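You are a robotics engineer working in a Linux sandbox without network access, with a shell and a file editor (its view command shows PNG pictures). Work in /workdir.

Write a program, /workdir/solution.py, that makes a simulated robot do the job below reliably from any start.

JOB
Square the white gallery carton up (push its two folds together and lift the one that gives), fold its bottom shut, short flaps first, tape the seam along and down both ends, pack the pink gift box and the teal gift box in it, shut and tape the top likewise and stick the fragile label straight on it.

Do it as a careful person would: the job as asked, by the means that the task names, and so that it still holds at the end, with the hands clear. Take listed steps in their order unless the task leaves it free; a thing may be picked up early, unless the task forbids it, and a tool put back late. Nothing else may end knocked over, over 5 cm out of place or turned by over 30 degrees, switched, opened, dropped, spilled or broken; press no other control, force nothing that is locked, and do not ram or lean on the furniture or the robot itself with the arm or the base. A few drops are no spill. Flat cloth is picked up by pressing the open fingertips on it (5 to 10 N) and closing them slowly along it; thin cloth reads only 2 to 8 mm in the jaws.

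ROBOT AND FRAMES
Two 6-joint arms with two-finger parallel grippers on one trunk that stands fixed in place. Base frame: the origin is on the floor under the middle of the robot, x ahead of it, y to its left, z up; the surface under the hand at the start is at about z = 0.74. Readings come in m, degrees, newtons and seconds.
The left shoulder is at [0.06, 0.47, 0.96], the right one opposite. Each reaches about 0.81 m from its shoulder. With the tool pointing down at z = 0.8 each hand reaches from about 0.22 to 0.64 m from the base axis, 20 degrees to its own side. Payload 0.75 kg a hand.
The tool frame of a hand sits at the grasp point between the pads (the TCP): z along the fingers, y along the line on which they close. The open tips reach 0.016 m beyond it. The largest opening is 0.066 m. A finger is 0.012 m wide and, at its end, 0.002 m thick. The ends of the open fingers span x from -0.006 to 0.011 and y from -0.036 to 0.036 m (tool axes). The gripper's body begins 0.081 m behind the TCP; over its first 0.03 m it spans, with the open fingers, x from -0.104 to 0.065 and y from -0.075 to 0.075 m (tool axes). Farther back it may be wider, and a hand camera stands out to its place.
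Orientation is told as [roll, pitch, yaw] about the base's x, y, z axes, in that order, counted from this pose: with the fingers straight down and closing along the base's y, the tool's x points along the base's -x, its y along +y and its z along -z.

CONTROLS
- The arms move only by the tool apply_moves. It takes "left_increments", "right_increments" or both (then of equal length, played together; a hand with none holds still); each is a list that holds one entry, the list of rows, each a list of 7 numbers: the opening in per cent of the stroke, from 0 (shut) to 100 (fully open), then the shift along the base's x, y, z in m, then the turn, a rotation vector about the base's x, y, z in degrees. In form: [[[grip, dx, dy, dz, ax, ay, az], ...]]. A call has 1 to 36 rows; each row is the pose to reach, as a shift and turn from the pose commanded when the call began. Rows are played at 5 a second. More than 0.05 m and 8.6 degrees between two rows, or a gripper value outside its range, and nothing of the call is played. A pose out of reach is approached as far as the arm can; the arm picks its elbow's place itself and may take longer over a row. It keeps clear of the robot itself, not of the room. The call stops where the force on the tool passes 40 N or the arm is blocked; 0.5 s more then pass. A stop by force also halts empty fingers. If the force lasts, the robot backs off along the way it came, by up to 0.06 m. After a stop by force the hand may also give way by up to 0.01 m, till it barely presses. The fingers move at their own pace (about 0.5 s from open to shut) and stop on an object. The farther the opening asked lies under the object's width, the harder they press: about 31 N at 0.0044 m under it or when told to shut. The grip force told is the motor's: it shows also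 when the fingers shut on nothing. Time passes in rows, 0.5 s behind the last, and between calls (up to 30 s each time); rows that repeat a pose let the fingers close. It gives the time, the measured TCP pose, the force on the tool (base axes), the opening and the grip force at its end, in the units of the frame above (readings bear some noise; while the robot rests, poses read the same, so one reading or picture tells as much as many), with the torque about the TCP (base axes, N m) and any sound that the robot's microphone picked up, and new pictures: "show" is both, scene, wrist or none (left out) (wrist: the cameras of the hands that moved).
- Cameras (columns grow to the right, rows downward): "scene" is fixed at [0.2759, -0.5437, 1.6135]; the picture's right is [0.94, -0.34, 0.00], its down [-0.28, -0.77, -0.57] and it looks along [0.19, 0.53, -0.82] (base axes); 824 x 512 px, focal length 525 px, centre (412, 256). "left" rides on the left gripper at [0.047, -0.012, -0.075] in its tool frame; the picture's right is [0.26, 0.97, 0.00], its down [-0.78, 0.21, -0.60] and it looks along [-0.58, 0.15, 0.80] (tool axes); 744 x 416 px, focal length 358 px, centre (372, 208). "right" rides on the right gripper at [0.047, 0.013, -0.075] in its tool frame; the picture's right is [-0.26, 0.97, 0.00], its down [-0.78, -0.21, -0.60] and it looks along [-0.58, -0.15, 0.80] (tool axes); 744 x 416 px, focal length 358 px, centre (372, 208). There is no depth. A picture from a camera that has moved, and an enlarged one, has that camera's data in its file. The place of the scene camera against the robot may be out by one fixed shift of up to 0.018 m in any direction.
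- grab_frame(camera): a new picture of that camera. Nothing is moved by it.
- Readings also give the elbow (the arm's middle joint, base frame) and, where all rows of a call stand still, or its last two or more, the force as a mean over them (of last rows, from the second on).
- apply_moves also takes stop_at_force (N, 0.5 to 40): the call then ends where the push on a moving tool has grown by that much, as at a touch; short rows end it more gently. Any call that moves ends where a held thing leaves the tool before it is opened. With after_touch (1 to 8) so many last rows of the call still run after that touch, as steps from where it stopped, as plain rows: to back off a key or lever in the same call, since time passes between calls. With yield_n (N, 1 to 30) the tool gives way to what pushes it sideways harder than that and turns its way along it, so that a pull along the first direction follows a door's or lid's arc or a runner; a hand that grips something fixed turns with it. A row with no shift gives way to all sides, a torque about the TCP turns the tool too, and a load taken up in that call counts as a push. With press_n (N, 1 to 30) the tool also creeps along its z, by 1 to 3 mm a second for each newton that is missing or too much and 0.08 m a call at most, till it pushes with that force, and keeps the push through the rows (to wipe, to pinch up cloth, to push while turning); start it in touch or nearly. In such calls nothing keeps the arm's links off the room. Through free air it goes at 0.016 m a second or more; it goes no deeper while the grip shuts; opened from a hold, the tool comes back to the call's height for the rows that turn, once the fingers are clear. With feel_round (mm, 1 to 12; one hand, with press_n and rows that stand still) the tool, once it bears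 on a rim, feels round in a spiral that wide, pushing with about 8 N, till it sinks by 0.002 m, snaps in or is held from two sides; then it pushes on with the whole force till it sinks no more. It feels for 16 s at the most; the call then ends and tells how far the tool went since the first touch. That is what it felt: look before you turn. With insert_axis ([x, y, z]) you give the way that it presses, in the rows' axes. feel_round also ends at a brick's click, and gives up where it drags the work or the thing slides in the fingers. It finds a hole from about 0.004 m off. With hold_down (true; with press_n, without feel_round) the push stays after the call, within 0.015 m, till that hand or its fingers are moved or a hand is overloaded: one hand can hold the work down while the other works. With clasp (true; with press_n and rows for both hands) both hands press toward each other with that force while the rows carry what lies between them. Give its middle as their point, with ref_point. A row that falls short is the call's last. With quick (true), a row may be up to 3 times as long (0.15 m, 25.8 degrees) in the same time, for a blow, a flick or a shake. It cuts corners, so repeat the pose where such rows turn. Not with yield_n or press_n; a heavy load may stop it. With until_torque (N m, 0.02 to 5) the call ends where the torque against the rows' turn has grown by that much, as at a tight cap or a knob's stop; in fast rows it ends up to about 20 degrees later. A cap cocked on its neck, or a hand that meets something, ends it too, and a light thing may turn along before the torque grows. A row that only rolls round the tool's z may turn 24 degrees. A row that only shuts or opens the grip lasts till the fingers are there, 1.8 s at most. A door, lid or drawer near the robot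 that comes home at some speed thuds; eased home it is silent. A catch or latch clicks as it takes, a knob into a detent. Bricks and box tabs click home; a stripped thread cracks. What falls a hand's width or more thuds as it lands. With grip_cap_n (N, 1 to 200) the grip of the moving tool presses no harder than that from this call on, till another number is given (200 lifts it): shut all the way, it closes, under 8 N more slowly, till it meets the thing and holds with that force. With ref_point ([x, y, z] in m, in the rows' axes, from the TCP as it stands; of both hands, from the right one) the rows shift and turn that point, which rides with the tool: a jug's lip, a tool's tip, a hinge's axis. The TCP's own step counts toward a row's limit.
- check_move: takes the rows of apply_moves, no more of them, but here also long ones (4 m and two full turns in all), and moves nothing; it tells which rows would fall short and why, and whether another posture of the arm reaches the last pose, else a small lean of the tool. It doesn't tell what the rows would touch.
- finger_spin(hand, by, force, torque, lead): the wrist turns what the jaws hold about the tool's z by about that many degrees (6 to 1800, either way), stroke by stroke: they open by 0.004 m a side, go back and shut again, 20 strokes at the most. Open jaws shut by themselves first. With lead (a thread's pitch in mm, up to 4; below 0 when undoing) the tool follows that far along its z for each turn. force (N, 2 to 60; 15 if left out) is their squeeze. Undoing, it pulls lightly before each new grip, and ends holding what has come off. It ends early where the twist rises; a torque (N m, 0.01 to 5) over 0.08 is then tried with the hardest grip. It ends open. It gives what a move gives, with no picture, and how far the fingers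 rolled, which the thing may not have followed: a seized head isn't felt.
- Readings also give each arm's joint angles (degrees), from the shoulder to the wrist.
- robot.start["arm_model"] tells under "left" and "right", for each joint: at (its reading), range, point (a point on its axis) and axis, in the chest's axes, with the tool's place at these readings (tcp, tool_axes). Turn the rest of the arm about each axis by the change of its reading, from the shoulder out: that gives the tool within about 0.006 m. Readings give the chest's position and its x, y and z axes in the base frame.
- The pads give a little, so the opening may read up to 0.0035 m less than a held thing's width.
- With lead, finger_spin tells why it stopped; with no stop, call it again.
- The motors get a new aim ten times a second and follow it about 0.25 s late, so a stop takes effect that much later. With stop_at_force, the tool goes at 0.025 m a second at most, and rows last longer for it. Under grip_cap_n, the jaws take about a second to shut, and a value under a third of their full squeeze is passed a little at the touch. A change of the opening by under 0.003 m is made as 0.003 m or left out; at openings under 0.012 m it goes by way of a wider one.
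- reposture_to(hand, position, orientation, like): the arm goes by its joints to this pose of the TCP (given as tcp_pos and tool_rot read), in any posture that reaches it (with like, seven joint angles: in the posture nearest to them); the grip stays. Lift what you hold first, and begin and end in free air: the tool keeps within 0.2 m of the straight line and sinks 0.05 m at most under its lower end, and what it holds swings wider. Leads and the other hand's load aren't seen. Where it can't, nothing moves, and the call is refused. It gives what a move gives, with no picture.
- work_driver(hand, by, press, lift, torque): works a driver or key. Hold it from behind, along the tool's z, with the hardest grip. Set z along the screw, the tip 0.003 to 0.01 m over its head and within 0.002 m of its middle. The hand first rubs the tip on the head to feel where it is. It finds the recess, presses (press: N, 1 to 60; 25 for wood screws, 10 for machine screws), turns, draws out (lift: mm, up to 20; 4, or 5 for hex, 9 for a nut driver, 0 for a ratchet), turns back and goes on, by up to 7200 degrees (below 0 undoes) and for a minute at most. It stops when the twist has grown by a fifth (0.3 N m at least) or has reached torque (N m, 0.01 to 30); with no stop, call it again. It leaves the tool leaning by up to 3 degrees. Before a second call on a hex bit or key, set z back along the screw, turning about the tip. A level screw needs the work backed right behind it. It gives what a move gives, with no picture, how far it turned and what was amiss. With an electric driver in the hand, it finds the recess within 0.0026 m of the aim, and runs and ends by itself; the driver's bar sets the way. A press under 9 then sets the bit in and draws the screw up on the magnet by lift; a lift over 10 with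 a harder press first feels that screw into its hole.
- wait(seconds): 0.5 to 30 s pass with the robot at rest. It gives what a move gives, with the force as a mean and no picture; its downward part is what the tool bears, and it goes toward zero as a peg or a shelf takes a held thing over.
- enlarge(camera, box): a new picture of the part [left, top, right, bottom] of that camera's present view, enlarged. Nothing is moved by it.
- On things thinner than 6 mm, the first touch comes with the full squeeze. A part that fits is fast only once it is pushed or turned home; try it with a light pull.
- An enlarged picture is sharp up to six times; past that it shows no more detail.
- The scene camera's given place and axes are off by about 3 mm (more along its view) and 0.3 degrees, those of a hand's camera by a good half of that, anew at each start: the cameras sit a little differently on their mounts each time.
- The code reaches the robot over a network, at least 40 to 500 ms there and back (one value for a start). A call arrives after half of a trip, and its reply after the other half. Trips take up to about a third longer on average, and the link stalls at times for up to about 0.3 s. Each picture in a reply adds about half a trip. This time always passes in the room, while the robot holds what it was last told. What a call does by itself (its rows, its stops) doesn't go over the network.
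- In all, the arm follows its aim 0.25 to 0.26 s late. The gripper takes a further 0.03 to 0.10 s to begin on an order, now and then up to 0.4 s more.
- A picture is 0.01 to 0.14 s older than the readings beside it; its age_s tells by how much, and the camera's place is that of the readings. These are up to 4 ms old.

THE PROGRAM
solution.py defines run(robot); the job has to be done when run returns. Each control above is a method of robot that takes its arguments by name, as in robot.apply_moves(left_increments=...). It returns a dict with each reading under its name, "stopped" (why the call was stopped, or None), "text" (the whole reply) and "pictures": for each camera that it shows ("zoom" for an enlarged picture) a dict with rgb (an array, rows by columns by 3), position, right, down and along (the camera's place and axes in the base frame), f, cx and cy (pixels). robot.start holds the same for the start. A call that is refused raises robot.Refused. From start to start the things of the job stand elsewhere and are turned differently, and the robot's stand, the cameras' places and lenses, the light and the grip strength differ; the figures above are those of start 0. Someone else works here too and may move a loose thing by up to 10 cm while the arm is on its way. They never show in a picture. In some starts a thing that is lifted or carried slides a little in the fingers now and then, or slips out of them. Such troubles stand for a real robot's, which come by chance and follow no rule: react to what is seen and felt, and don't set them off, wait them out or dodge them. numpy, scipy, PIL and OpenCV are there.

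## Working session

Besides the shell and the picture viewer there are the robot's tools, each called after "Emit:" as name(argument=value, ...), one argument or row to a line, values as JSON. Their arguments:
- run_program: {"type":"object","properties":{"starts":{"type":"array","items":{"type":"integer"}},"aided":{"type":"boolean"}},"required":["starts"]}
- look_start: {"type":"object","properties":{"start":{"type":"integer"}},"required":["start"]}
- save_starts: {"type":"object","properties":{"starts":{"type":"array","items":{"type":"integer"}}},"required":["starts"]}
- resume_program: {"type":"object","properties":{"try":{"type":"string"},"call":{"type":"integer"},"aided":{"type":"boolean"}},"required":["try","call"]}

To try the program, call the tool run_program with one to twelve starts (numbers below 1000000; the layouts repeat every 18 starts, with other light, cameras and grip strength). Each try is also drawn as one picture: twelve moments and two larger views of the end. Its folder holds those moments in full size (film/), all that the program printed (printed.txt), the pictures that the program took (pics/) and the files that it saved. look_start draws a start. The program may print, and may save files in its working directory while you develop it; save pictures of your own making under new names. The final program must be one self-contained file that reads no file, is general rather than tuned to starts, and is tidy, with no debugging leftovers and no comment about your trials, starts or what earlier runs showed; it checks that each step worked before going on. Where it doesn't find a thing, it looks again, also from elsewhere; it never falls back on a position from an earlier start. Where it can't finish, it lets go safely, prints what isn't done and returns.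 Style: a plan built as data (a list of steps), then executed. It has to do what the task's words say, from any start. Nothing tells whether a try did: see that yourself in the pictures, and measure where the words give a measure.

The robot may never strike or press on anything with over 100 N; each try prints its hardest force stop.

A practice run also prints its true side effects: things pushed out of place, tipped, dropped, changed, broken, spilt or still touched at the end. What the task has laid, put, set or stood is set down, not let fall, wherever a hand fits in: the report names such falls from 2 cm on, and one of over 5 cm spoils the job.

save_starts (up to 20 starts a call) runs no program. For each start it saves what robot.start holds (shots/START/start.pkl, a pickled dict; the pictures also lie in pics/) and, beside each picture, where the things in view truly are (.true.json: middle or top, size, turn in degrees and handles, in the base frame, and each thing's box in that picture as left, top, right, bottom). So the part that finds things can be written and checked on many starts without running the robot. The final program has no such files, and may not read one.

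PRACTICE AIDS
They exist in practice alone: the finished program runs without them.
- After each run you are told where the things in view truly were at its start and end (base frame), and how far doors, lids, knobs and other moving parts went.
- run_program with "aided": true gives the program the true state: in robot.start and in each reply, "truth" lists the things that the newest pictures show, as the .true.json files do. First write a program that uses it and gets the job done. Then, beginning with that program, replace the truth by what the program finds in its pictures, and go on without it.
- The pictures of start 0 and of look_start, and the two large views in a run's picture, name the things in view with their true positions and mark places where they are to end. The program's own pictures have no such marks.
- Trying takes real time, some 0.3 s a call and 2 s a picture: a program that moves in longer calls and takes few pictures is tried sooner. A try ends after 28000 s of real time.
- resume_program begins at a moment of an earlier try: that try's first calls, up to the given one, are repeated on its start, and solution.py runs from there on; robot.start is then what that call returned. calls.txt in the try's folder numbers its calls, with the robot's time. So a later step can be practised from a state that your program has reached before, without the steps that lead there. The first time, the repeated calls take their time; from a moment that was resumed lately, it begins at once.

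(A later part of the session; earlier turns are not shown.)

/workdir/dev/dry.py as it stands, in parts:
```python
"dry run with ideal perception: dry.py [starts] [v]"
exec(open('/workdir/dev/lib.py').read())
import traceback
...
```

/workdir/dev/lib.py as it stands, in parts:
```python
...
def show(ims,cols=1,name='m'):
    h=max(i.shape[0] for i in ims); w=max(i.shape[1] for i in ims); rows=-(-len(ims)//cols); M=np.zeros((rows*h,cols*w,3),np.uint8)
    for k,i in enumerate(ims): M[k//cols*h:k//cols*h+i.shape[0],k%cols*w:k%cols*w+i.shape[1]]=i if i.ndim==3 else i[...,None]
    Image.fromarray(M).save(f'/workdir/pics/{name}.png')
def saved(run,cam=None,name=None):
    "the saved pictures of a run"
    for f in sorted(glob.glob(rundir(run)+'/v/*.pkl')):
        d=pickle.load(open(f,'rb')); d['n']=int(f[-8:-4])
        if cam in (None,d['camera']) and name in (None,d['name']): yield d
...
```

Emit:
run_program(
  starts=[2,5,7,8,10,16,6,9,14,4],
  aided=true,
)

```text
start 2: the program ran to its end; ended at 1454 s after 722 calls; force stops 0; side effects: none; picture: runs/106_start2/film.png
truly, at the start (base frame, m): white gallery carton middle [0.52, -0.12, 0.742], turned -90.0 degrees; pink gift box middle [0.408, 0.117, 0.757], turned -95.0 degrees; white gallery carton inside top [0.475, -0.12, 0.813], turned -90.0 degrees; teal gift box middle [0.548, 0.159, 0.757], turned -75.0 degrees; fragile label middle [0.647, 0.14, 0.815], turned -91.0 degrees; white gallery carton left bottom flap middle [0.438, -0.09, 0.748], turned to 0.0 degrees (shut 90.0, open 0.0); white gallery carton front bottom flap middle [0.434, -0.12, 0.742], turned to 0.0 degrees (shut 90.0, open 0.0); white gallery carton back bottom flap middle [0.434, -0.26, 0.751],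 turned to 0.0 degrees (shut 90.0, open 0.0); white gallery carton left wall middle [0.52, -0.09, 0.748], turned to 2.0 degrees (shut 90.0, open 0.0); white gallery carton back wall middle [0.52, -0.26, 0.751], turned to 178.0 degrees (shut 90.0, open 0.0); white gallery carton left top flap middle [0.602, -0.09, 0.748], turned to 0.0 degrees (shut 90.0, open 0.0); white gallery carton front top flap middle [0.606, -0.12, 0.742], turned to 0.0 degrees (shut 90.0, open 0.0); white gallery carton back top flap middle [0.606, -0.26, 0.751], turned to 0.0 degrees (shut 90.0, open 0.0)
truly, at the end (base frame, m): white gallery carton middle [0.48, -0.096, 0.792], turned -44.0 degrees; fragile label middle [0.455, -0.129, 0.845], turned -134.0 degrees; white gallery carton back wall middle [0.384, -0.203, 0.792], turned to 92.4 degrees (shut 90.0, open 0.0); white gallery carton back top flap middle [0.409, -0.178, 0.843], turned to 90.2 degrees (shut 90.0, open 0.0); white gallery carton right top flap middle [0.479, -0.197, 0.839], turned to 90.8 degrees (shut 90.0, open 0.0); white gallery carton right wall middle [0.505, -0.221, 0.792], turned to 87.6 degrees (shut 90.0, open 0.0); red tape gun middle [0.562, -0.542, 0.769], turned 2.0 degrees; white gallery carton back bottom flap middle [0.409, -0.178, 0.742], turned to 90.0 degrees (shut 90.0, open 0.0); white gallery carton left top flap middle [0.386, -0.102, 0.837], turned to 93.1 degrees (shut 90.0, open 0.0); white gallery carton front top flap middle [0.455, -0.122, 0.843], turned to 90.4 degrees (shut 90.0, open 0.0); white gallery carton left wall middle [0.359, -0.079, 0.792], turned to 87.6 degrees (shut 90.0, open 0.0)
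truly, parts that move: white gallery carton left bottom flap turns from 90 (shut) to 0 (open) degrees: 0 at the start, 0 to 157.7 on the way, 89.7 at the end; white gallery carton front bottom flap turns from 90 (shut) to 0 (open) degrees: 0 at the start, -1.4 to 90.5 on the way, 90 at the end; white gallery carton back bottom flap turns from 90 (shut) to 0 (open) degrees: 0 at the start, -1.5 to 90.4 on the way, 90 at the end; white gallery carton left wall turns from 90 (shut) to 0 (open) degrees: 2 at the start, 2 to 135 on the way, 87.6 at the end; white gallery carton back wall turns from 90 (shut) to 0 (open) degrees: 178 at the start, 45 to 178 on the way, 92.4 at the end; white gallery carton left top flap turns from 90 (shut) to 0 (open) degrees: 0 at the start, 0 to 156.8 on the way, 93.1 at the end; white gallery carton front top flap turns from 90 (shut) to 0 (open) degrees: 0 at the start, -1.7 to 90.5 on the way, 90.4 at the end; white gallery carton back top flap turns from 90 (shut) to 0 (open) degrees: 0 at the start, -0.5 to 90.4 on the way, 90.2 at the end

start 5: the program ran to its end; ended at 1219 s after 525 calls; force stops 0; side effects: none; picture: runs/106_start5/film.png
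truly, at the start (base frame, m): white gallery carton middle [0.42, -0.12, 0.742], turned -90.0 degrees; pink gift box middle [0.33, 0.139, 0.757], turned -87.0 degrees; white gallery carton inside top [0.375, -0.12, 0.813], turned -90.0 degrees; teal gift box middle [0.414, 0.127, 0.757], turned -99.0 degrees; fragile label middle [0.522, 0.158, 0.815], turned -79.0 degrees; white gallery carton left bottom flap middle [0.338, -0.09, 0.748], turned to 0.0 degrees (shut 90.0, open 0.0); white gallery carton front bottom flap middle [0.334, -0.12, 0.742], turned to 0.0 degrees (shut 90.0, open 0.0); white gallery carton left wall middle [0.42, -0.09, 0.748], turned to 2.0 degrees (shut 90.0, open 0.0); white gallery carton back bottom flap middle [0.334, -0.26, 0.751], turned to 0.0 degrees (shut 90.0, open 0.0); white gallery carton back wall middle [0.42, -0.26, 0.751], turned to 178.0 degrees (shut 90.0, open 0.0); white gallery carton left top flap middle [0.502, -0.09, 0.748], turned to 0.0 degrees (shut 90.0, open 0.0); white gallery carton front top flap middle [0.506, -0.12, 0.742], turned to 0.0 degrees (shut 90.0, open 0.0); label feeder middle [0.548, 0.163, 0.777], turned -79.0 degrees; white gallery carton back top flap middle [0.506, -0.26, 0.751], turned to 0.0 degrees (shut 90.0, open 0.0)
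truly, at the end (base frame, m): white gallery carton middle [0.489, -0.11, 0.861], turned 128.0 degrees; pink gift box middle [0.33, 0.139, 0.757], turned -87.0 degrees; white gallery carton inside top [0.433, -0.154, 0.906], turned 128.0 degrees; teal gift box middle [0.414, 0.127, 0.757], turned -99.0 degrees; fragile label middle [0.522, 0.158, 0.815], turned -79.0 degrees; red tape gun middle [0.405, -0.486, 0.769], turned -3.0 degrees; white gallery carton back wall middle [0.373, -0.194, 0.861], turned to 92.8 degrees (shut 90.0, open 0.0); white gallery carton back bottom flap middle [0.401, -0.171, 0.912], turned to 90.4 degrees (shut 90.0, open 0.0); white gallery carton left wall middle [0.494, -0.232, 0.861], turned to 87.2 degrees (shut 90.0, open 0.0); white gallery carton back top flap middle [0.373, -0.193, 0.775], turned to 1.5 degrees (shut 90.0, open 0.0); white gallery carton left top flap middle [0.494, -0.232, 0.779], turned to 0.0 degrees (shut 90.0, open 0.0); white gallery carton front bottom flap middle [0.461, -0.132, 0.912], turned to 90.5 degrees (shut 90.0, open 0.0); white gallery carton right bottom flap middle [0.389, -0.101, 0.906], turned to 93.1 degrees (shut 90.0, open 0.0); white gallery carton right wall middle [0.368, -0.072, 0.861], turned to 87.2 degrees (shut 90.0, open 0.0); label feeder middle [0.548, 0.163, 0.777], turned -79.0 degrees; white gallery carton right top flap middle [0.368, -0.072, 0.779], turned to -0.0 degrees (shut 90.0, open 0.0)
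truly, parts that move: white gallery carton left bottom flap turns from 90 (shut) to 0 (open) degrees: 0 at the start, 0 to 158.7 on the way, 97.8 at the end; white gallery carton front bottom flap turns from 90 (shut) to 0 (open) degrees: 0 at the start, -0.3 to 90.6 on the way, 90.5 at the end; white gallery carton left wall turns from 90 (shut) to 0 (open) degrees: 2 at the start, 2 to 135 on the way, 87.2 at the end; white gallery carton back bottom flap turns from 90 (shut) to 0 (open) degrees: 0 at the start, -0.6 to 90.5 on the way, 90.4 at the end; white gallery carton back wall turns from 90 (shut) to 0 (open) degrees: 178 at the start, 45 to 178 on the way, 92.8 at the end; white gallery carton left top flap turns from 90 (shut) to 0 (open) degrees: 0 at the start, 0 to 0 on the way, 0 at the end; white gallery carton front top flap turns from 90 (shut) to 0 (open) degrees: 0 at the start, -0.9 to 1.7 on the way, 0.2 at the end; white gallery carton back top flap turns from 90 (shut) to 0 (open) degrees: 0 at the start, -0.6 to 4 on the way, 1.5 at the end

start 7: the program ran to its end; ended at 1430 s after 683 calls; force stops 0; side effects: none; picture: runs/106_start7/film.png
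truly, at the start (base frame, m): white gallery carton middle [0.42, -0.02, 0.742], turned -90.0 degrees; pink gift box middle [0.302, 0.265, 0.757], turned -81.0 degrees; white gallery carton inside top [0.375, -0.02, 0.813], turned -90.0 degrees; teal gift box middle [0.408, 0.231, 0.757], turned -88.0 degrees; fragile label middle [0.542, 0.253, 0.815], turned -86.0 degrees; white gallery carton left bottom flap middle [0.338, 0.01, 0.748], turned to 0.0 degrees (shut 90.0, open 0.0); white gallery carton front bottom flap middle [0.334, -0.02, 0.742], turned to 0.0 degrees (shut 90.0, open 0.0); white gallery carton left wall middle [0.42, 0.01, 0.748], turned to 2.0 degrees (shut 90.0, open 0.0); white gallery carton back bottom flap middle [0.334, -0.16, 0.751], turned to 0.0 degrees (shut 90.0, open 0.0); white gallery carton back wall middle [0.42, -0.16, 0.751], turned to 178.0 degrees (shut 90.0, open 0.0); white gallery carton left top flap middle [0.502, 0.01, 0.748], turned to 0.0 degrees (shut 90.0, open 0.0); white gallery carton front top flap middle [0.506, -0.02, 0.742], turned to 0.0 degrees (shut 90.0, open 0.0); white gallery carton back top flap middle [0.506, -0.16, 0.751], turned to 0.0 degrees (shut 90.0, open 0.0); label feeder middle [0.568, 0.254, 0.777], turned -86.0 degrees
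truly, at the end (base frame, m): white gallery carton middle [0.478, -0.105, 0.792], turned -48.0 degrees; fragile label middle [0.453, -0.139, 0.845], turned -138.0 degrees; red tape gun middle [0.453, -0.444, 0.769], turned 20.0 degrees; white gallery carton back top flap middle [0.401, -0.18, 0.843], turned to 90.3 degrees (shut 90.0, open 0.0); white gallery carton back wall middle [0.374, -0.204, 0.792], turned to 91.8 degrees (shut 90.0, open 0.0); white gallery carton right top flap middle [0.47, -0.204, 0.839], turned to 90.4 degrees (shut 90.0, open 0.0); white gallery carton right wall middle [0.494, -0.23, 0.792], turned to 88.2 degrees (shut 90.0, open 0.0); white gallery carton front top flap middle [0.452, -0.129, 0.843], turned to 90.4 degrees (shut 90.0, open 0.0); white gallery carton left top flap middle [0.383, -0.104, 0.838], turned to 91.3 degrees (shut 90.0, open 0.0); label feeder middle [0.568, 0.254, 0.777], turned -86.0 degrees; white gallery carton left wall middle [0.358, -0.078, 0.792], turned to 88.2 degrees (shut 90.0, open 0.0)
truly, parts that move: white gallery carton left bottom flap turns from 90 (shut) to 0 (open) degrees: 0 at the start, -0.3 to 159 on the way, 89.7 at the end; white gallery carton front bottom flap turns from 90 (shut) to 0 (open) degrees: 0 at the start, -1.5 to 90.7 on the way, 90 at the end; white gallery carton left wall turns from 90 (shut) to 0 (open) degrees: 2 at the start, 2 to 135 on the way, 88.2 at the end; white gallery carton back bottom flap turns from 90 (shut) to 0 (open) degrees: 0 at the start, -1.5 to 90.6 on the way, 90 at the end; white gallery carton back wall turns from 90 (shut) to 0 (open) degrees: 178 at the start, 45 to 178 on the way, 91.8 at the end; white gallery carton left top flap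 turns from 90 (shut) to 0 (open) degrees: 0 at the start, 0 to 155.5 on the way, 91.3 at the end; white gallery carton front top flap turns from 90 (shut) to 0 (open) degrees: 0 at the start, -2.5 to 90.5 on the way, 90.4 at the end; white gallery carton back top flap turns from 90 (shut) to 0 (open) degrees: 0 at the start, -0.4 to 90.5 on the way, 90.3 at the end

start 8: the program ran to its end; ended at 1312 s after 607 calls; force stops 0; side effects: none; picture: runs/106_start8/film.png
truly, at the start (base frame, m): white gallery carton middle [0.42, -0.02, 0.742], turned -90.0 degrees; pink gift box middle [0.304, 0.223, 0.757], turned -79.0 degrees; white gallery carton inside top [0.375, -0.02, 0.813], turned -90.0 degrees; teal gift box middle [0.434, 0.27, 0.757], turned -120.0 degrees; fragile label middle [0.548, 0.262, 0.815], turned -82.0 degrees; label feeder middle [0.574, 0.266, 0.777], turned -82.0 degrees; white gallery carton left bottom flap middle [0.338, 0.01, 0.748], turned to 0.0 degrees (shut 90.0, open 0.0); white gallery carton front bottom flap middle [0.334, -0.02, 0.742], turned to 0.0 degrees (shut 90.0, open 0.0); white gallery carton left wall middle [0.42, 0.01, 0.748], turned to 2.0 degrees (shut 90.0, open 0.0); white gallery carton back bottom flap middle [0.334, -0.16, 0.751], turned to 0.0 degrees (shut 90.0, open 0.0); white gallery carton back wall middle [0.42, -0.16, 0.751], turned to 178.0 degrees (shut 90.0, open 0.0); white gallery carton left top flap middle [0.502, 0.01, 0.748], turned to 0.0 degrees (shut 90.0, open 0.0); white gallery carton front top flap middle [0.506, -0.02, 0.742], turned to 0.0 degrees (shut 90.0, open 0.0); white gallery carton back top flap middle [0.506, -0.16, 0.751], turned to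 0.0 degrees (shut 90.0, open 0.0)
truly, at the end (base frame, m): white gallery carton middle [0.479, -0.101, 0.861], turned 133.0 degrees; pink gift box middle [0.304, 0.223, 0.757], turned -79.0 degrees; white gallery carton inside top [0.427, -0.15, 0.906], turned 133.0 degrees; teal gift box middle [0.434, 0.27, 0.757], turned -120.0 degrees; fragile label middle [0.548, 0.262, 0.815], turned -82.0 degrees; red tape gun middle [0.407, -0.402, 0.769], turned -5.0 degrees; white gallery carton back wall middle [0.369, -0.193, 0.861], turned to 92.8 degrees (shut 90.0, open 0.0); white gallery carton back bottom flap middle [0.396, -0.169, 0.912], turned to 90.4 degrees (shut 90.0, open 0.0); white gallery carton left bottom flap middle [0.47, -0.195, 0.904], turned to 96.8 degrees (shut 90.0, open 0.0); white gallery carton left wall middle [0.493, -0.222, 0.861], turned to 87.2 degrees (shut 90.0, open 0.0); white gallery carton back top flap middle [0.369, -0.193, 0.775], turned to 0.6 degrees (shut 90.0, open 0.0); white gallery carton front bottom flap middle [0.453, -0.125, 0.912], turned to 90.5 degrees (shut 90.0, open 0.0); white gallery carton right bottom flap middle [0.378, -0.099, 0.904], turned to 97.1 degrees (shut 90.0, open 0.0); label feeder middle [0.574, 0.266, 0.777], turned -82.0 degrees; white gallery carton right wall middle [0.356, -0.072, 0.861], turned to 87.2 degrees (shut 90.0, open 0.0); white gallery carton right top flap middle [0.356, -0.072, 0.779], turned to -0.0 degrees (shut 90.0, open 0.0)
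truly, parts that move: white gallery carton left bottom flap turns from 90 (shut) to 0 (open) degrees: 0 at the start, -0.4 to 157.6 on the way, 96.8 at the end; white gallery carton front bottom flap turns from 90 (shut) to 0 (open) degrees: 0 at the start, -1.5 to 90.6 on the way, 90.5 at the end; white gallery carton left wall turns from 90 (shut) to 0 (open) degrees: 2 at the start, 2 to 135 on the way, 87.2 at the end; white gallery carton back bottom flap turns from 90 (shut) to 0 (open) degrees: 0 at the start, -0.3 to 90.6 on the way, 90.4 at the end; white gallery carton back wall turns from 90 (shut) to 0 (open) degrees: 178 at the start, 45 to 178 on the way, 92.8 at the end; white gallery carton left top flap turns from 90 (shut) to 0 (open) degrees: 0 at the start, 0 to 0 on the way, 0 at the end; white gallery carton front top flap turns from 90 (shut) to 0 (open) degrees: 0 at the start, -1.4 to 1.4 on the way, 0.4 at the end; white gallery carton back top flap turns from 90 (shut) to 0 (open) degrees: 0 at the start, -0.2 to 3.2 on the way, 0.6 at the end

start 10: the program ran to its end; ended at 1415 s after 668 calls; force stops 0; side effects: none; picture: runs/106_start10/film.png
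truly, at the start (base frame, m): white gallery carton middle [0.47, -0.07, 0.742], turned -90.0 degrees; pink gift box middle [0.384, 0.211, 0.757], turned -86.0 degrees; white gallery carton inside top [0.425, -0.07, 0.813], turned -90.0 degrees; teal gift box middle [0.47, 0.209, 0.757], turned -83.0 degrees; fragile label middle [0.586, 0.203, 0.815], turned -84.0 degrees; white gallery carton front bottom flap middle [0.384, -0.07, 0.742], turned to 0.0 degrees (shut 90.0, open 0.0); white gallery carton left bottom flap middle [0.388, -0.04, 0.748], turned to 0.0 degrees (shut 90.0, open 0.0); white gallery carton back bottom flap middle [0.384, -0.21, 0.751], turned to 0.0 degrees (shut 90.0, open 0.0); white gallery carton left wall middle [0.47, -0.04, 0.748], turned to 2.0 degrees (shut 90.0, open 0.0); white gallery carton back wall middle [0.47, -0.21, 0.751], turned to 178.0 degrees (shut 90.0, open 0.0); white gallery carton left top flap middle [0.552, -0.04, 0.748], turned to 0.0 degrees (shut 90.0, open 0.0); white gallery carton front top flap middle [0.556, -0.07, 0.742], turned to 0.0 degrees (shut 90.0, open 0.0); white gallery carton back top flap middle [0.556, -0.21, 0.751], turned to 0.0 degrees (shut 90.0, open 0.0)
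truly, at the end (base frame, m): white gallery carton middle [0.479, -0.095, 0.792], turned -44.0 degrees; fragile label middle [0.454, -0.129, 0.845], turned -134.0 degrees; white gallery carton back wall middle [0.383, -0.202, 0.792], turned to 92.5 degrees (shut 90.0, open 0.0); white gallery carton back top flap middle [0.408, -0.176, 0.843], turned to 90.2 degrees (shut 90.0, open 0.0); red tape gun middle [0.507, -0.501, 0.769], turned -16.0 degrees; white gallery carton right top flap middle [0.478, -0.195, 0.839], turned to 90.9 degrees (shut 90.0, open 0.0); white gallery carton right wall middle [0.504, -0.219, 0.792], turned to 87.5 degrees (shut 90.0, open 0.0); white gallery carton left top flap middle [0.385, -0.101, 0.837], turned to 94.1 degrees (shut 90.0, open 0.0); white gallery carton front top flap middle [0.454, -0.12, 0.843], turned to 90.4 degrees (shut 90.0, open 0.0); white gallery carton left wall middle [0.358, -0.077, 0.792], turned to 87.5 degrees (shut 90.0, open 0.0); label feeder middle [0.612, 0.205, 0.777], turned -84.0 degrees
truly, parts that move: white gallery carton front bottom flap turns from 90 (shut) to 0 (open) degrees: 0 at the start, -1.5 to 90.5 on the way, 90 at the end; white gallery carton left bottom flap turns from 90 (shut) to 0 (open) degrees: 0 at the start, 0 to 156.9 on the way, 89.7 at the end; white gallery carton back bottom flap turns from 90 (shut) to 0 (open) degrees: 0 at the start, -1.5 to 90.4 on the way, 90 at the end; white gallery carton left wall turns from 90 (shut) to 0 (open) degrees: 2 at the start, 2 to 135 on the way, 87.5 at the end; white gallery carton back wall turns from 90 (shut) to 0 (open) degrees: 178 at the start, 45 to 178 on the way, 92.5 at the end; white gallery carton left top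 flap turns from 90 (shut) to 0 (open) degrees: 0 at the start, 0 to 157.3 on the way, 94.1 at the end; white gallery carton front top flap turns from 90 (shut) to 0 (open) degrees: 0 at the start, -1.5 to 90.5 on the way, 90.4 at the end; white gallery carton back top flap turns from 90 (shut) to 0 (open) degrees: 0 at the start, -1 to 90.4 on the way, 90.2 at the end

start 16: the program ran to its end; ended at 940 s after 447 calls; force stops 0; side effects: none; picture: runs/106_start16/film.png
truly, at the start (base frame, m): white gallery carton middle [0.42, -0.02, 0.742], turned -90.0 degrees; pink gift box middle [0.306, 0.225, 0.757], turned -108.0 degrees; white gallery carton inside top [0.375, -0.02, 0.813], turned -90.0 degrees; teal gift box middle [0.43, 0.257, 0.757], turned -107.0 degrees; fragile label middle [0.55, 0.254, 0.815], turned -86.0 degrees; white gallery carton left bottom flap middle [0.338, 0.01, 0.748], turned to 0.0 degrees (shut 90.0, open 0.0); white gallery carton front bottom flap middle [0.334, -0.02, 0.742], turned to 0.0 degrees (shut 90.0, open 0.0); white gallery carton left wall middle [0.42, 0.01, 0.748], turned to 2.0 degrees (shut 90.0, open 0.0); white gallery carton back bottom flap middle [0.334, -0.16, 0.751], turned to 0.0 degrees (shut 90.0, open 0.0); label feeder middle [0.575, 0.256, 0.777], turned -86.0 degrees; white gallery carton back wall middle [0.42, -0.16, 0.751], turned to 178.0 degrees (shut 90.0, open 0.0); white gallery carton left top flap middle [0.502, 0.01, 0.748], turned to 0.0 degrees (shut 90.0, open 0.0); white gallery carton front top flap middle [0.506, -0.02, 0.742], turned to 0.0 degrees (shut 90.0, open 0.0); white gallery carton back top flap middle [0.506, -0.16, 0.751], turned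 to 0.0 degrees (shut 90.0, open 0.0)
truly, at the end (base frame, m): white gallery carton middle [0.253, -0.039, 0.792], turned 134.0 degrees; pink gift box middle [0.306, 0.225, 0.757], turned -107.0 degrees; teal gift box middle [0.43, 0.257, 0.757], turned -107.0 degrees; fragile label middle [0.55, 0.254, 0.815], turned -86.0 degrees; red tape gun middle [0.454, -0.546, 0.769], turned 9.0 degrees; label feeder middle [0.575, 0.256, 0.777], turned -86.0 degrees; white gallery carton right top flap middle [0.239, 0.079, 0.874], turned to 14.2 degrees (shut 90.0, open 0.0); white gallery carton back top flap middle [0.353, 0.063, 0.879], turned to 0.8 degrees (shut 90.0, open 0.0); white gallery carton right wall middle [0.232, 0.086, 0.792], turned to 88.4 degrees (shut 90.0, open 0.0); white gallery carton back wall middle [0.353, 0.064, 0.792], turned to 91.6 degrees (shut 90.0, open 0.0); white gallery carton right bottom flap middle [0.258, 0.061, 0.748], turned to 93.4 degrees (shut 90.0, open 0.0); white gallery carton back bottom flap middle [0.328, 0.039, 0.742], turned to 90.5 degrees (shut 90.0, open 0.0)
truly, parts that move: white gallery carton left bottom flap turns from 90 (shut) to 0 (open) degrees: 0 at the start, -0.1 to 154.7 on the way, 92.2 at the end; white gallery carton front bottom flap turns from 90 (shut) to 0 (open) degrees: 0 at the start, -0.1 to 90.6 on the way, 90.4 at the end; white gallery carton left wall turns from 90 (shut) to 0 (open) degrees: 2 at the start, 2 to 135 on the way, 88.4 at the end; white gallery carton back bottom flap turns from 90 (shut) to 0 (open) degrees: 0 at the start, -0.5 to 90.6 on the way, 90.5 at the end; white gallery carton back wall turns from 90 (shut) to 0 (open) degrees: 178 at the start, 45 to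 178 on the way, 91.6 at the end; white gallery carton left top flap turns from 90 (shut) to 0 (open) degrees: 0 at the start, -0.9 to 3.5 on the way, 1.4 at the end; white gallery carton front top flap turns from 90 (shut) to 0 (open) degrees: 0 at the start, -0.2 to 1.6 on the way, 0.6 at the end; white gallery carton back top flap turns from 90 (shut) to 0 (open) degrees: 0 at the start, -0.1 to 4 on the way, 0.8 at the end

start 6: the program ran to its end; ended at 1769 s after 836 calls; force stops 0; side effects: none; picture: runs/106_start6/film.png
truly, at the start (base frame, m): white gallery carton middle [0.47, -0.02, 0.742], turned -90.0 degrees; pink gift box middle [0.379, 0.22, 0.757], turned -93.0 degrees; white gallery carton inside top [0.425, -0.02, 0.813], turned -90.0 degrees; teal gift box middle [0.473, 0.229, 0.757], turned -105.0 degrees; fragile label middle [0.585, 0.26, 0.815], turned -93.0 degrees; white gallery carton front bottom flap middle [0.384, -0.02, 0.742], turned to 0.0 degrees (shut 90.0, open 0.0); white gallery carton left bottom flap middle [0.388, 0.01, 0.748], turned to 0.0 degrees (shut 90.0, open 0.0); white gallery carton back bottom flap middle [0.384, -0.16, 0.751], turned to 0.0 degrees (shut 90.0, open 0.0); label feeder middle [0.611, 0.259, 0.777], turned -93.0 degrees; white gallery carton right bottom flap middle [0.388, -0.19, 0.744], turned to -0.0 degrees (shut 90.0, open 0.0); white gallery carton left wall middle [0.47, 0.01, 0.748], turned to 2.0 degrees (shut 90.0, open 0.0); white gallery carton back wall middle [0.47, -0.16, 0.751], turned to 178.0 degrees (shut 90.0, open 0.0); white gallery carton right wall middle [0.47, -0.19, 0.744], turned to 2.0 degrees (shut 90.0, open 0.0); white gallery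 carton left top flap middle [0.552, 0.01, 0.748], turned to 0.0 degrees (shut 90.0, open 0.0); white gallery carton front top flap middle [0.556, -0.02, 0.742], turned to 0.0 degrees (shut 90.0, open 0.0); white gallery carton back top flap middle [0.556, -0.16, 0.751], turned to 0.0 degrees (shut 90.0, open 0.0)
truly, at the end (base frame, m): white gallery carton middle [0.478, -0.101, 0.792], turned -45.0 degrees; fragile label middle [0.453, -0.136, 0.845], turned -135.0 degrees; white gallery carton back top flap middle [0.405, -0.181, 0.843], turned to 90.3 degrees (shut 90.0, open 0.0); white gallery carton back wall middle [0.38, -0.206, 0.792], turned to 91.9 degrees (shut 90.0, open 0.0); red tape gun middle [0.498, -0.451, 0.769], turned 9.0 degrees; white gallery carton right top flap middle [0.475, -0.201, 0.839], turned to 91.0 degrees (shut 90.0, open 0.0); white gallery carton right wall middle [0.501, -0.225, 0.792], turned to 88.1 degrees (shut 90.0, open 0.0); white gallery carton back bottom flap middle [0.405, -0.181, 0.742], turned to 90.0 degrees (shut 90.0, open 0.0); white gallery carton left top flap middle [0.383, -0.106, 0.837], turned to 93.0 degrees (shut 90.0, open 0.0); white gallery carton front top flap middle [0.453, -0.126, 0.843], turned to 90.4 degrees (shut 90.0, open 0.0); white gallery carton left wall middle [0.357, -0.082, 0.792], turned to 88.1 degrees (shut 90.0, open 0.0); label feeder middle [0.611, 0.259, 0.777], turned -93.0 degrees
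truly, parts that move: white gallery carton front bottom flap turns from 90 (shut) to 0 (open) degrees: 0 at the start, -1.4 to 90.6 on the way, 90 at the end; white gallery carton left bottom flap turns from 90 (shut) to 0 (open) degrees: 0 at the start, 0 to 155.7 on the way, 89.7 at the end; white gallery carton back bottom flap turns from 90 (shut) to 0 (open) degrees: 0 at the start, -1.5 to 90.4 on the way, 90 at the end; white gallery carton right bottom flap turns from 90 (shut) to 0 (open) degrees: -0 at the start, -0 to 152.8 on the way, 89.7 at the end; white gallery carton left wall turns from 90 (shut) to 0 (open) degrees: 2 at the start, 2 to 135 on the way, 88.1 at the end; white gallery carton back wall turns from 90 (shut) to 0 (open) degrees: 178 at the start, 45 to 178 on the way, 91.9 at the end; white gallery carton right wall turns from 90 (shut) to 0 (open) degrees: 2 at the start, 2 to 135 on the way, 88.1 at the end; white gallery carton left top flap turns from 90 (shut) to 0 (open) degrees: 0 at the start, 0 to 155 on the way, 93 at the end

start 9: the program ran to its end; ended at 2070 s after 1021 calls; force stops 0; side effects: none; picture: runs/106_start9/film.png
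truly, at the start (base frame, m): white gallery carton middle [0.47, -0.12, 0.742], turned -90.0 degrees; pink gift box middle [0.38, 0.121, 0.757], turned -83.0 degrees; white gallery carton inside top [0.425, -0.12, 0.813], turned -90.0 degrees; teal gift box middle [0.477, 0.134, 0.757], turned -87.0 degrees; fragile label middle [0.584, 0.148, 0.815], turned -88.0 degrees; white gallery carton left bottom flap middle [0.388, -0.09, 0.748], turned to 0.0 degrees (shut 90.0, open 0.0); white gallery carton front bottom flap middle [0.384, -0.12, 0.742], turned to 0.0 degrees (shut 90.0, open 0.0); white gallery carton left wall middle [0.47, -0.09, 0.748], turned to 2.0 degrees (shut 90.0, open 0.0); white gallery carton back bottom flap middle [0.384, -0.26, 0.751], turned to 0.0 degrees (shut 90.0, open 0.0); white gallery carton back wall middle [0.47, -0.26, 0.751], turned to 178.0 degrees (shut 90.0, open 0.0); white gallery carton right bottom flap middle [0.388, -0.29, 0.744], turned to -0.0 degrees (shut 90.0, open 0.0); white gallery carton left top flap middle [0.552, -0.09, 0.748], turned to 0.0 degrees (shut 90.0, open 0.0); white gallery carton front top flap middle [0.556, -0.12, 0.742], turned to 0.0 degrees (shut 90.0, open 0.0); white gallery carton right wall middle [0.47, -0.29, 0.744], turned to 2.0 degrees (shut 90.0, open 0.0); white gallery carton back top flap middle [0.556, -0.26, 0.751], turned to 0.0 degrees (shut 90.0, open 0.0); white gallery carton right top flap middle [0.552, -0.29, 0.744], turned to -0.0 degrees (shut 90.0, open 0.0)
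truly, at the end (base frame, m): white gallery carton middle [0.483, -0.107, 0.792], turned -45.0 degrees; fragile label middle [0.584, 0.148, 0.815], turned -88.0 degrees; white gallery carton back top flap middle [0.408, -0.185, 0.843], turned to 90.5 degrees (shut 90.0, open 0.0); white gallery carton back wall middle [0.383, -0.21, 0.792], turned to 91.3 degrees (shut 90.0, open 0.0); white gallery carton right top flap middle [0.479, -0.207, 0.835], turned to 96.0 degrees (shut 90.0, open 0.0); white gallery carton right wall middle [0.505, -0.231, 0.792], turned to 88.7 degrees (shut 90.0, open 0.0); red tape gun middle [0.524, -0.551, 0.769], turned 18.0 degrees; white gallery carton back bottom flap middle [0.408, -0.185, 0.742], turned to 90.0 degrees (shut 90.0, open 0.0); white gallery carton front top flap middle [0.458, -0.132, 0.842], turned to 90.9 degrees (shut 90.0, open 0.0); white gallery carton left top flap middle [0.387, -0.111, 0.832], turned to 101.1 degrees (shut 90.0, open 0.0); white gallery carton left wall middle [0.362, -0.086, 0.792], turned to 88.7 degrees (shut 90.0, open 0.0); label feeder middle [0.61, 0.15, 0.777], turned -88.0 degrees
truly, parts that move: white gallery carton left bottom flap turns from 90 (shut) to 0 (open) degrees: 0 at the start, 0 to 157.7 on the way, 89.7 at the end; white gallery carton front bottom flap turns from 90 (shut) to 0 (open) degrees: 0 at the start, -1.5 to 90.8 on the way, 90 at the end; white gallery carton left wall turns from 90 (shut) to 0 (open) degrees: 2 at the start, 2 to 135 on the way, 88.7 at the end; white gallery carton back bottom flap turns from 90 (shut) to 0 (open) degrees: 0 at the start, -1.5 to 90.6 on the way, 90 at the end; white gallery carton back wall turns from 90 (shut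) to 0 (open) degrees: 178 at the start, 45 to 178 on the way, 91.3 at the end; white gallery carton right bottom flap turns from 90 (shut) to 0 (open) degrees: -0 at the start, -0 to 159.5 on the way, 89.7 at the end; white gallery carton left top flap turns from 90 (shut) to 0 (open) degrees: 0 at the start, 0 to 160.1 on the way, 101.1 at the end; white gallery carton front top flap turns from 90 (shut) to 0 (open) degrees: 0 at the start, -1.9 to 90.9 on the way, 90.9 at the end

start 14: the program ran to its end; ended at 1629 s after 814 calls; force stops 0; side effects: none; picture: runs/106_start14/film.png
truly, at the start (base frame, m): pink gift box middle [0.42, 0.136, 0.757], turned -100.0 degrees; white gallery carton inside top [0.475, -0.12, 0.813], turned -90.0 degrees; teal gift box middle [0.527, 0.148, 0.757], turned -85.0 degrees; fragile label middle [0.638, 0.158, 0.815], turned -85.0 degrees; white gallery carton left bottom flap middle [0.438, -0.09, 0.748], turned to 0.0 degrees (shut 90.0, open 0.0); white gallery carton front bottom flap middle [0.434, -0.12, 0.742], turned to 0.0 degrees (shut 90.0, open 0.0); white gallery carton back bottom flap middle [0.434, -0.26, 0.751], turned to 0.0 degrees (shut 90.0, open 0.0); white gallery carton right bottom flap middle [0.438, -0.29, 0.744], turned to -0.0 degrees (shut 90.0, open 0.0); white gallery carton left wall middle [0.52, -0.09, 0.748], turned to 2.0 degrees (shut 90.0, open 0.0); white gallery carton back wall middle [0.52, -0.26, 0.751], turned to 178.0 degrees (shut 90.0, open 0.0); white gallery carton right wall middle [0.52, -0.29, 0.744], turned to 2.0 degrees (shut 90.0, open 0.0); white gallery carton left top flap middle [0.602, -0.09, 0.748], turned to 0.0 degrees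 (shut 90.0, open 0.0); white gallery carton front top flap middle [0.606, -0.12, 0.742], turned to 0.0 degrees (shut 90.0, open 0.0); white gallery carton back top flap middle [0.606, -0.26, 0.751], turned to 0.0 degrees (shut 90.0, open 0.0); label feeder middle [0.664, 0.16, 0.777], turned -85.0 degrees; white gallery carton right top flap middle [0.602, -0.29, 0.744], turned to -0.0 degrees (shut 90.0, open 0.0)
truly, at the end (base frame, m): white gallery carton middle [0.488, -0.112, 0.792], turned -45.0 degrees; fragile label middle [0.463, -0.141, 0.845], turned -135.0 degrees; red tape gun middle [0.514, -0.527, 0.769], turned 8.0 degrees; white gallery carton back wall middle [0.39, -0.216, 0.792], turned to 92.1 degrees (shut 90.0, open 0.0); white gallery carton back top flap middle [0.415, -0.191, 0.843], turned to 90.3 degrees (shut 90.0, open 0.0); white gallery carton right top flap middle [0.485, -0.212, 0.838], turned to 91.7 degrees (shut 90.0, open 0.0); white gallery carton right wall middle [0.511, -0.236, 0.792], turned to 87.9 degrees (shut 90.0, open 0.0); white gallery carton front top flap middle [0.463, -0.137, 0.843], turned to 90.5 degrees (shut 90.0, open 0.0); white gallery carton left top flap middle [0.393, -0.116, 0.836], turned to 95.5 degrees (shut 90.0, open 0.0)
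truly, parts that move: white gallery carton left bottom flap turns from 90 (shut) to 0 (open) degrees: 0 at the start, 0 to 156.6 on the way, 89.7 at the end; white gallery carton front bottom flap turns from 90 (shut) to 0 (open) degrees: 0 at the start, -1.4 to 90.7 on the way, 90 at the end; white gallery carton back bottom flap turns from 90 (shut) to 0 (open) degrees: 0 at the start, -1.5 to 90.5 on the way, 90 at the end; white gallery carton right bottom flap turns from 90 (shut) to 0 (open) degrees: -0 at the start, -0 to 157.7 on the way, 89.7 at the end; white gallery carton left wall turns from 90 (shut) to 0 (open) degrees: 2 at the start, 2 to 135 on the way, 87.9 at the end; white gallery carton back wall turns from 90 (shut) to 0 (open) degrees: 178 at the start, 45 to 178 on the way, 92.1 at the end; white gallery carton right wall turns from 90 (shut) to 0 (open) degrees: 2 at the start, 2 to 135 on the way, 87.9 at the end; white gallery carton left top flap turns from 90 (shut) to 0 (open) degrees: 0 at the start, 0 to 159 on the way, 95.5 at the end

start 4: the program ran to its end; ended at 871 s after 408 calls; force stops 1, the hardest at 40 N; side effects: none; picture: runs/106_start4/film.png
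truly, at the start (base frame, m): white gallery carton middle [0.419, -0.072, 0.742], turned -90.0 degrees; pink gift box middle [0.304, 0.213, 0.757], turned -76.0 degrees; white gallery carton inside top [0.375, -0.072, 0.813], turned -90.0 degrees; teal gift box middle [0.417, 0.17, 0.757], turned -101.0 degrees; fragile label middle [0.531, 0.221, 0.815], turned -100.0 degrees; white gallery carton left bottom flap middle [0.337, -0.042, 0.748], turned to 0.0 degrees (shut 90.0, open 0.0); white gallery carton front bottom flap middle [0.333, -0.072, 0.742], turned to 0.0 degrees (shut 90.0, open 0.0); white gallery carton left wall middle [0.419, -0.042, 0.748], turned to 2.0 degrees (shut 90.0, open 0.0); white gallery carton back bottom flap middle [0.333, -0.212, 0.751], turned to 0.0 degrees (shut 90.0, open 0.0); white gallery carton right bottom flap middle [0.336, -0.242, 0.744], turned to -0.0 degrees (shut 90.0, open 0.0); white gallery carton back wall middle [0.419, -0.212, 0.751], turned to 178.0 degrees (shut 90.0, open 0.0); label feeder middle [0.556, 0.216, 0.777], turned -100.0 degrees; white gallery carton left top flap middle [0.502, -0.042, 0.748], turned to 0.0 degrees (shut 90.0, open 0.0); white gallery carton right wall middle [0.419, -0.242, 0.744], turned to 2.0 degrees (shut 90.0, open 0.0); white gallery carton front top flap middle [0.506, -0.072, 0.742], turned to 0.0 degrees (shut 90.0, open 0.0); white gallery carton back top flap middle [0.505, -0.212, 0.751], turned to 0.0 degrees (shut 90.0, open 0.0)
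truly, at the end (base frame, m): white gallery carton middle [0.367, 0.138, 0.844], turned 110.0 degrees; pink gift box middle [0.261, 0.134, 0.757], turned -49.0 degrees; white gallery carton inside top [0.35, 0.055, 0.841], turned 110.0 degrees; teal gift box middle [0.565, 0.081, 0.757], turned -101.0 degrees; fragile label middle [0.54, 0.174, 0.815], turned -49.0 degrees; red tape gun middle [0.458, -0.528, 0.769], turned -6.0 degrees; white gallery carton front top flap middle [0.448, 0.168, 0.844], turned to -1.2 degrees (shut 90.0, open 0.0); white gallery carton front bottom flap middle [0.332, 0.087, 0.842], turned to 90.5 degrees (shut 90.0, open 0.0); white gallery carton left top flap middle [0.47, 0.096, 0.946], turned to -0.8 degrees (shut 90.0, open 0.0); white gallery carton left wall middle [0.393, 0.068, 0.945], turned to 91.7 degrees (shut 90.0, open 0.0); label feeder middle [0.561, 0.215, 0.777], turned -96.0 degrees; white gallery carton left bottom flap middle [0.352, 0.053, 0.91], turned to 94.8 degrees (shut 90.0, open 0.0); white gallery carton back bottom flap middle [0.357, 0.019, 0.845], turned to 90.4 degrees (shut 90.0, open 0.0)
truly, parts that move: white gallery carton left bottom flap turns from 90 (shut) to 0 (open) degrees: 0 at the start, 0 to 160.4 on the way, 94.8 at the end; white gallery carton front bottom flap turns from 90 (shut) to 0 (open) degrees: 0 at the start, -1.4 to 90.7 on the way, 90.5 at the end; white gallery carton left wall turns from 90 (shut) to 0 (open) degrees: 2 at the start, 2 to 135 on the way, 91.7 at the end; white gallery carton back bottom flap turns from 90 (shut) to 0 (open) degrees: 0 at the start, -1.5 to 90.5 on the way, 90.4 at the end; white gallery carton right bottom flap turns from 90 (shut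) to 0 (open) degrees: -0 at the start, -0 to 158.7 on the way, 94.1 at the end; white gallery carton back wall turns from 90 (shut) to 0 (open) degrees: 178 at the start, 45 to 178 on the way, 88.3 at the end; white gallery carton left top flap turns from 90 (shut) to 0 (open) degrees: 0 at the start, -1.1 to 0 on the way, -0.8 at the end; white gallery carton right wall turns from 90 (shut) to 0 (open) degrees: 2 at the start, 2 to 135 on the way, 91.7 at the end
```

```bash
cd /workdir; dev/sum 106 106 11 | cut -c1-260
```

```text
#### 106_start10 0@1,54 1@54,63 2@63,83,119,140 3@141,158 4@158,175,197 5@200,222 6@222,303 7@313,342,361 8@361,380,404 9@409,428,451 10@456,473 11@473,493 12@496,521 13@521,611 14@621 15@621,661
  STOP 190 stopped in row 32 (left hand): the held thing left the tool; the commanded pose is now the measured one
   unsure 526 2v b0.67 s0.05
   unsure 527 1v b0.59 s0.07
   unsure 535 2v b0.63 s0.05
  repose refused 638 left [ 60.  34.  79.  81.  -9. -18.]
   unsure 663 1v b1.00 s0.48
finished 1414.9
#### 106_start14 0@1,53 1@53,63 2@63,91,128,147 3@148,165 4@166,181,204 5@208,231 6@232,313 7@323,355,373 8@374,395,410,432,452 9@458,476,495 10@501,519 11@520,538 12@542,572 13@573,664,758 14@768 15@772,811
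  STOP 197 stopped in row 32 (left hand): the held thing left the tool; the commanded pose is now the measured one
pack the pink gift box: the pink gift box is not properly in the right hand
   at 408 ['put_in:2265', 'take_gift:2224', 'take:1484']
tape left ###############..#
  repose refused 790 left [ 62.  37.  73.  79.  -8. -25.]
finished 1627.8
#### 106_start16 0@1,56 1@56,81 2@81,100,132,150 3@150,166 4@166,183,204 5@207,232 6@232,315,355,415,444
  STOP 197 stopped in row 32 (left hand): the held thing left the tool; the commanded pose is now the measured one
  TEXT 310 ['heard: thud']
   unsure 316 1v b0.37 s0.15
  see 316 carton 1v b0.37 s0.15 T[310   5 792] psi133 up1.00 sk2 [0,1,-1,1] [93,90,94,90] | d[ 102 -154   70] r[0 1 2] sk-3 [93,89,93,89] [-92,-90,-94
   unsure 320 1v b0.37 s0.40
  see 320 carton 1v b0.37 s0.40 T[310   5 792] psi133 up1.00 sk2 [0,1,-1,1] [93,90,92,90] | d[ 102 -154   70] r[0 1 2] sk-3 [93,89,93,89] [-92,-90,-92
  search 322 carton T[310   5 792] psi133 up1.00 sk2 [0,1,-1,1] [93,90,92,90] | d[ 6 -3 70] r[ 0  0 -1] sk1 [93,89,93,89] [-92,-90,-92,-90]
   ... 18 more
  see 445 carton 1v b0.81 s0.07 T[303  12 792] psi134 up1.00 sk2 [14,1,1,1] [93,90,92,90] | d[ 4 -3 71] r[1 0 0] sk2 [65,19,140,-9] [-91,-90,-92,-89]
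  see 447 carton 1v b0.81 s0.09 T[303  12 792] psi134 up1.00 sk2 [14,1,1,1] [93,90,92,90] | d[ 4 -2 70] r[ 0 -1  0] sk3 [61,19,141,-9] [-91,-90,-92,-8
  fold 447 T[303  12 792] psi134 up1.00 sk2 [14,1,1,1] [93,90,92,90] | d[ 5 -5 72] r[1 0 0] sk2 [67,20,148,-9] [-91,-90,-92,-89]
FAILED
#### 106_start2 0@1,54 1@54,63 2@63,88,125,144 3@144,160 4@160,175,198 5@201,224 6@224,307 7@317,345,363 8@368,388,412,430 9@435,460,487 10@496,516 11@516,541 12@544,572 13@572,671 14@681 15@686,716
  STOP 191 stopped in row 32 (right hand): the held thing left the tool; the commanded pose is now the measured one
   unsure 364 1v b0.70 s0.15
  STOP 406 stopped in row 6 (right hand): the held thing left the tool; the commanded pose is now the measured one
pack the pink gift box: stopped in row 6 (right hand): the held thing left the tool; the commanded pose is now the measured one
   at 407 ['put_in:2266', 'go:1460', 'move:510', 'play:486']
   unsure 435 1v b0.62 s0.17
   unsure 436 1v b0.69 s0.16
   ... 7 more
   unsure 682 1v b0.61 s0.07
  see 682 gun 1v b0.61 s0.07 T[ 562 -542  769] yaw2.0 tilt0 d[-10   3   0] dyaw-1.0
   unsure 718 1v b1.00 s0.47
finished 1454.1
#### 106_start4 0@1,60 1@60,70 2@70,93,127,146 3@147,163 4@164,181,202 5@206,234 6@235,320,336,360,384
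  STOP 195 stopped in row 32 (left hand): the held thing left the tool; the commanded pose is now the measured one
   unsure 321 1v b0.22 s0.55
  see 321 carton 1v b0.22 s0.55 T[366 354 843] psi-144 up0.00 sk-2 [93,90,98,91] [1,1,-1,1] | d[  55 -499   18] r[69 58  5] sk0 [2,-1,-1,0] [-1,0,1,-1
   unsure 325 1v b0.22 s0.42
  see 325 carton 1v b0.22 s0.42 T[366 354 843] psi-144 up0.00 sk-2 [93,90,98,91] [1,1,-1,1] | d[  55 -499   18] r[69 58  5] sk0 [2,-1,-1,0] [-1,0,1,-1
  STOP 332 stopped in row 5 (left hand): the force on the tool passed its limit at 40 N (the readings are from after the 
tape the bottom: the move was stopped: stopped in row 5 (left hand): the force on the tool passed its limit at 40 N (the readings are from after the s
   ... 16 more
  see 390 carton 1v b0.25 s0.14 T[390  79 844] psi108 up0.00 sk2 [94,90,95,90] [1,1,-1,-1] | d[  30 -223   18] r[ 21  91 -47] sk-3 [1,-1,2,0] [0,0,1,1
tape the bottom: the carton was not found
   at 408 ['is_taped:2000', 'see:1419', 'search:2537', 'search:1438']
FAILED
#### 106_start5 0@1,60 1@60,67 2@67,90,125,145 3@146,161 4@161,178,195 5@199,226 6@227,288,362,442,514
tape the bottom: the left hand has no posture for waiting
   at 280 ['tape_seam:2129', 'make_way:2155', 'approach:2539', 'approach:793', 'choose:773']
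tape left ######.....#......
tape the bottom: the left hand has no posture for waiting
   at 354 ['tape_seam:2129', 'make_way:2155', 'approach:2539', 'approach:793', 'choose:773']
tape left ######.....####...
tape the bottom: the left hand has no posture for waiting
   ... 2 more
tape the bottom: the gun has run off the carton
   at 506 ['tape_seam:2127']
tape left ######.....####...
FAILED
#### 106_start6 0@1,55 1@55,64 2@64,83,118,136 3@136,152 4@152,168,190 5@193,216 6@216,301,396 7@406,434,451 8@452,468,491 9@497,515,538 10@544,560 11@560,580 12@583,611 13@611,693,785 14@795 15@799,834
  STOP 183 stopped in row 32 (left hand): the held thing left the tool; the commanded pose is now the measured one
tape the bottom: the gun has caught on the carton
   at 293 ['tape_near_wall:2533', 'tape_near_wall:2168', 'roll_to:2079', 'roll:2531', 'roll:2073']
tape left ###############..#
tape the top: the gun has caught on the carton
   at 685 ['tape_near_wall:2533', 'tape_near_wall:2168', 'roll_to:2079', 'roll:2531', 'roll:2073']
tape left ###############...
finished 1767.9
#### 106_start7 0@1,57 1@57,59 2@59,79,114,132 3@132,149 4@149,166,189 5@192,217 6@217,305 7@315,345,363 8@363,381,406 9@411,432,455 10@460,477 11@477,502 12@505,536 13@536,626 14@636 15@636,677
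  STOP 182 stopped in row 32 (left hand): the held thing left the tool; the commanded pose is now the measured one
  STOP 495 stopped in row 32 (left hand): the held thing left the tool; the commanded pose is now the measured one
   unsure 679 1v b1.00 s0.46
  see 679 label 1v b1.00 s0.46 T[ 453 -139  845] yaw-138.0 tilt0 d[-11   6   3] dyaw-0.4
finished 1429.7
#### 106_start8 0@1,57 1@57,66 2@66,86,114,133 3@133,149 4@149,163,182 5@185,210 6@210,297,395,498,597
tape the bottom: the gun has caught on the carton
   at 289 ['tape_near_wall:2533', 'tape_near_wall:2168', 'roll_to:2079', 'roll:2531', 'roll:2073']
tape left ###############...
tape the bottom: the gun has caught on the carton
   at 387 ['tape_near_wall:2533', 'tape_near_wall:2168', 'roll_to:2079', 'roll:2531', 'roll:2073']
tape left ###############...
tape the bottom: the gun has caught on the carton
   ... 2 more
tape the bottom: the gun has caught on the carton
   at 589 ['tape_near_wall:2533', 'tape_near_wall:2168', 'roll_to:2079', 'roll:2531', 'roll:2073']
tape left ###############...
FAILED
#### 106_start9 0@1,58 1@58,69 2@69,92,114,151,169 3@170,189 4@190,205,226 5@230,254 6@255,345 7@356,384,402 8@403,423,462 9@468,487,526 10@532,549 11@550,571 12@575,602 13@603,693,793,901,1010
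   unsure 426 1v b1.00 s0.57
   unsure 434 2v b1.00 s0.45
   unsure 436 1v b1.00 s0.57
   unsure 444 2v b1.00 s0.45
   unsure 490 1v b1.00 s0.55
   unsure 498 2v b1.00 s0.45
   unsure 500 1v b1.00 s0.55
   ... 10 more
tape the top: the gun has caught on the carton
   at 999 ['tape_near_wall:2533', 'tape_near_wall:2168', 'roll_to:2079', 'roll:2531', 'roll:2073']
tape left ###############..#
FAILED
```

```bash
cd /workdir; sed -n '296,322p' runs/106_start4/calls.txt | cut -c1-170; dev/log 106_start4 400 150 | grep -A12 "near wall" | head -14;  dev/log 106_start16 400 150 | grep -B8 -A5 "near wall" | head -14; cat > /tmp/v5.py <<'EOF'
exec(open('/workdir/dev/lib.py').read())
ims=[]
for run,lo,hi in (('106_start4',290,321),('106_start16',286,316)):
    for d in saved(run):
        if lo<=d['n']<=hi: ims.append(cv2.putText(cv2.resize(d['view'].rgb,(560,340)),f"{run[4:]} {d['n']}",(5,20),0,0.6,(255,255,0),2))
show(ims,3)
EOF
python3 /tmp/v5.py
```

```text
296 599.5 s apply_moves
297 602.5 s apply_moves
298 610.2 s apply_moves
299 612.0 s apply_moves
300 612.2 s enlarge
301 612.4 s grab_frame
302 614.0 s apply_moves
303 614.8 s apply_moves
304 615.6 s apply_moves
305 616.5 s apply_moves
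306 617.7 s apply_moves
307 619.2 s apply_moves
308 620.8 s apply_moves
309 622.4 s apply_moves
310 623.9 s apply_moves
311 631.5 s apply_moves
312 635.1 s apply_moves
313 638.2 s apply_moves
314 642.4 s apply_moves
315 647.6 s apply_moves
316 652.6 s apply_moves
317 657.7 s apply_moves
318 659.3 s apply_moves
319 660.7 s apply_moves
320 667.2 s apply_moves
321 667.3 s enlarge
322 674.3 s apply_moves
== near wall @297 t602.5
  gun 301 [-50  -6  -1] [-0.7  0.1  0.3] [ 1  5 -6] 
  TEXT 307 ['heard: rip']
  TEXT 308 ['heard: rip']
  TEXT 309 ['heard: rip']
  TEXT 312 ['heard: snap']
   316 r laying_the_gun [7, 19]
== 6 tape the bottom @320 t667.2
   unsure 321 1v b0.22 s0.55
  see 321 carton 1v b0.22 s0.55 T[366 354 843] psi-144 up0.00 sk-2 [93,90,98,91] [1,1,-1,1] | d[  55 -499   18] r[69 58  5] sk0 [2,-1,-1,0] [-1,0,1,-1
   unsure 325 1v b0.22 s0.42
  see 325 carton 1v b0.22 s0.42 T[366 354 843] psi-144 up0.00 sk-2 [93,90,98,91] [1,1,-1,1] | d[  55 -499   18] r[69 58  5] sk0 [2,-1,-1,0] [-1,0,1,-1
  STOP 332 stopped in row 5 (left hand): the force on the tool passed its limit at 40 N (the readings are from after the 
  TEXT 282 ['heard: rip']
  TEXT 283 ['heard: rip']
  TEXT 284 ['heard: rip']
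   287 l waiting [0.04, 0.03]
  TEXT 288 ['heard: rip']
  TEXT 289 ['heard: rip, rip']
  TEXT 290 ['heard: rip']
  TEXT 291 ['heard: rip']
== near wall @294 t575.5
  gun 298 [-55 -15  -3] [ 0.3 -1.4 -0.3] [ 6 -7 -4] 
  TEXT 302 ['heard: rip']
  TEXT 303 ['heard: rip']
  TEXT 304 ['heard: rip']
  TEXT 307 ['heard: snap']
```

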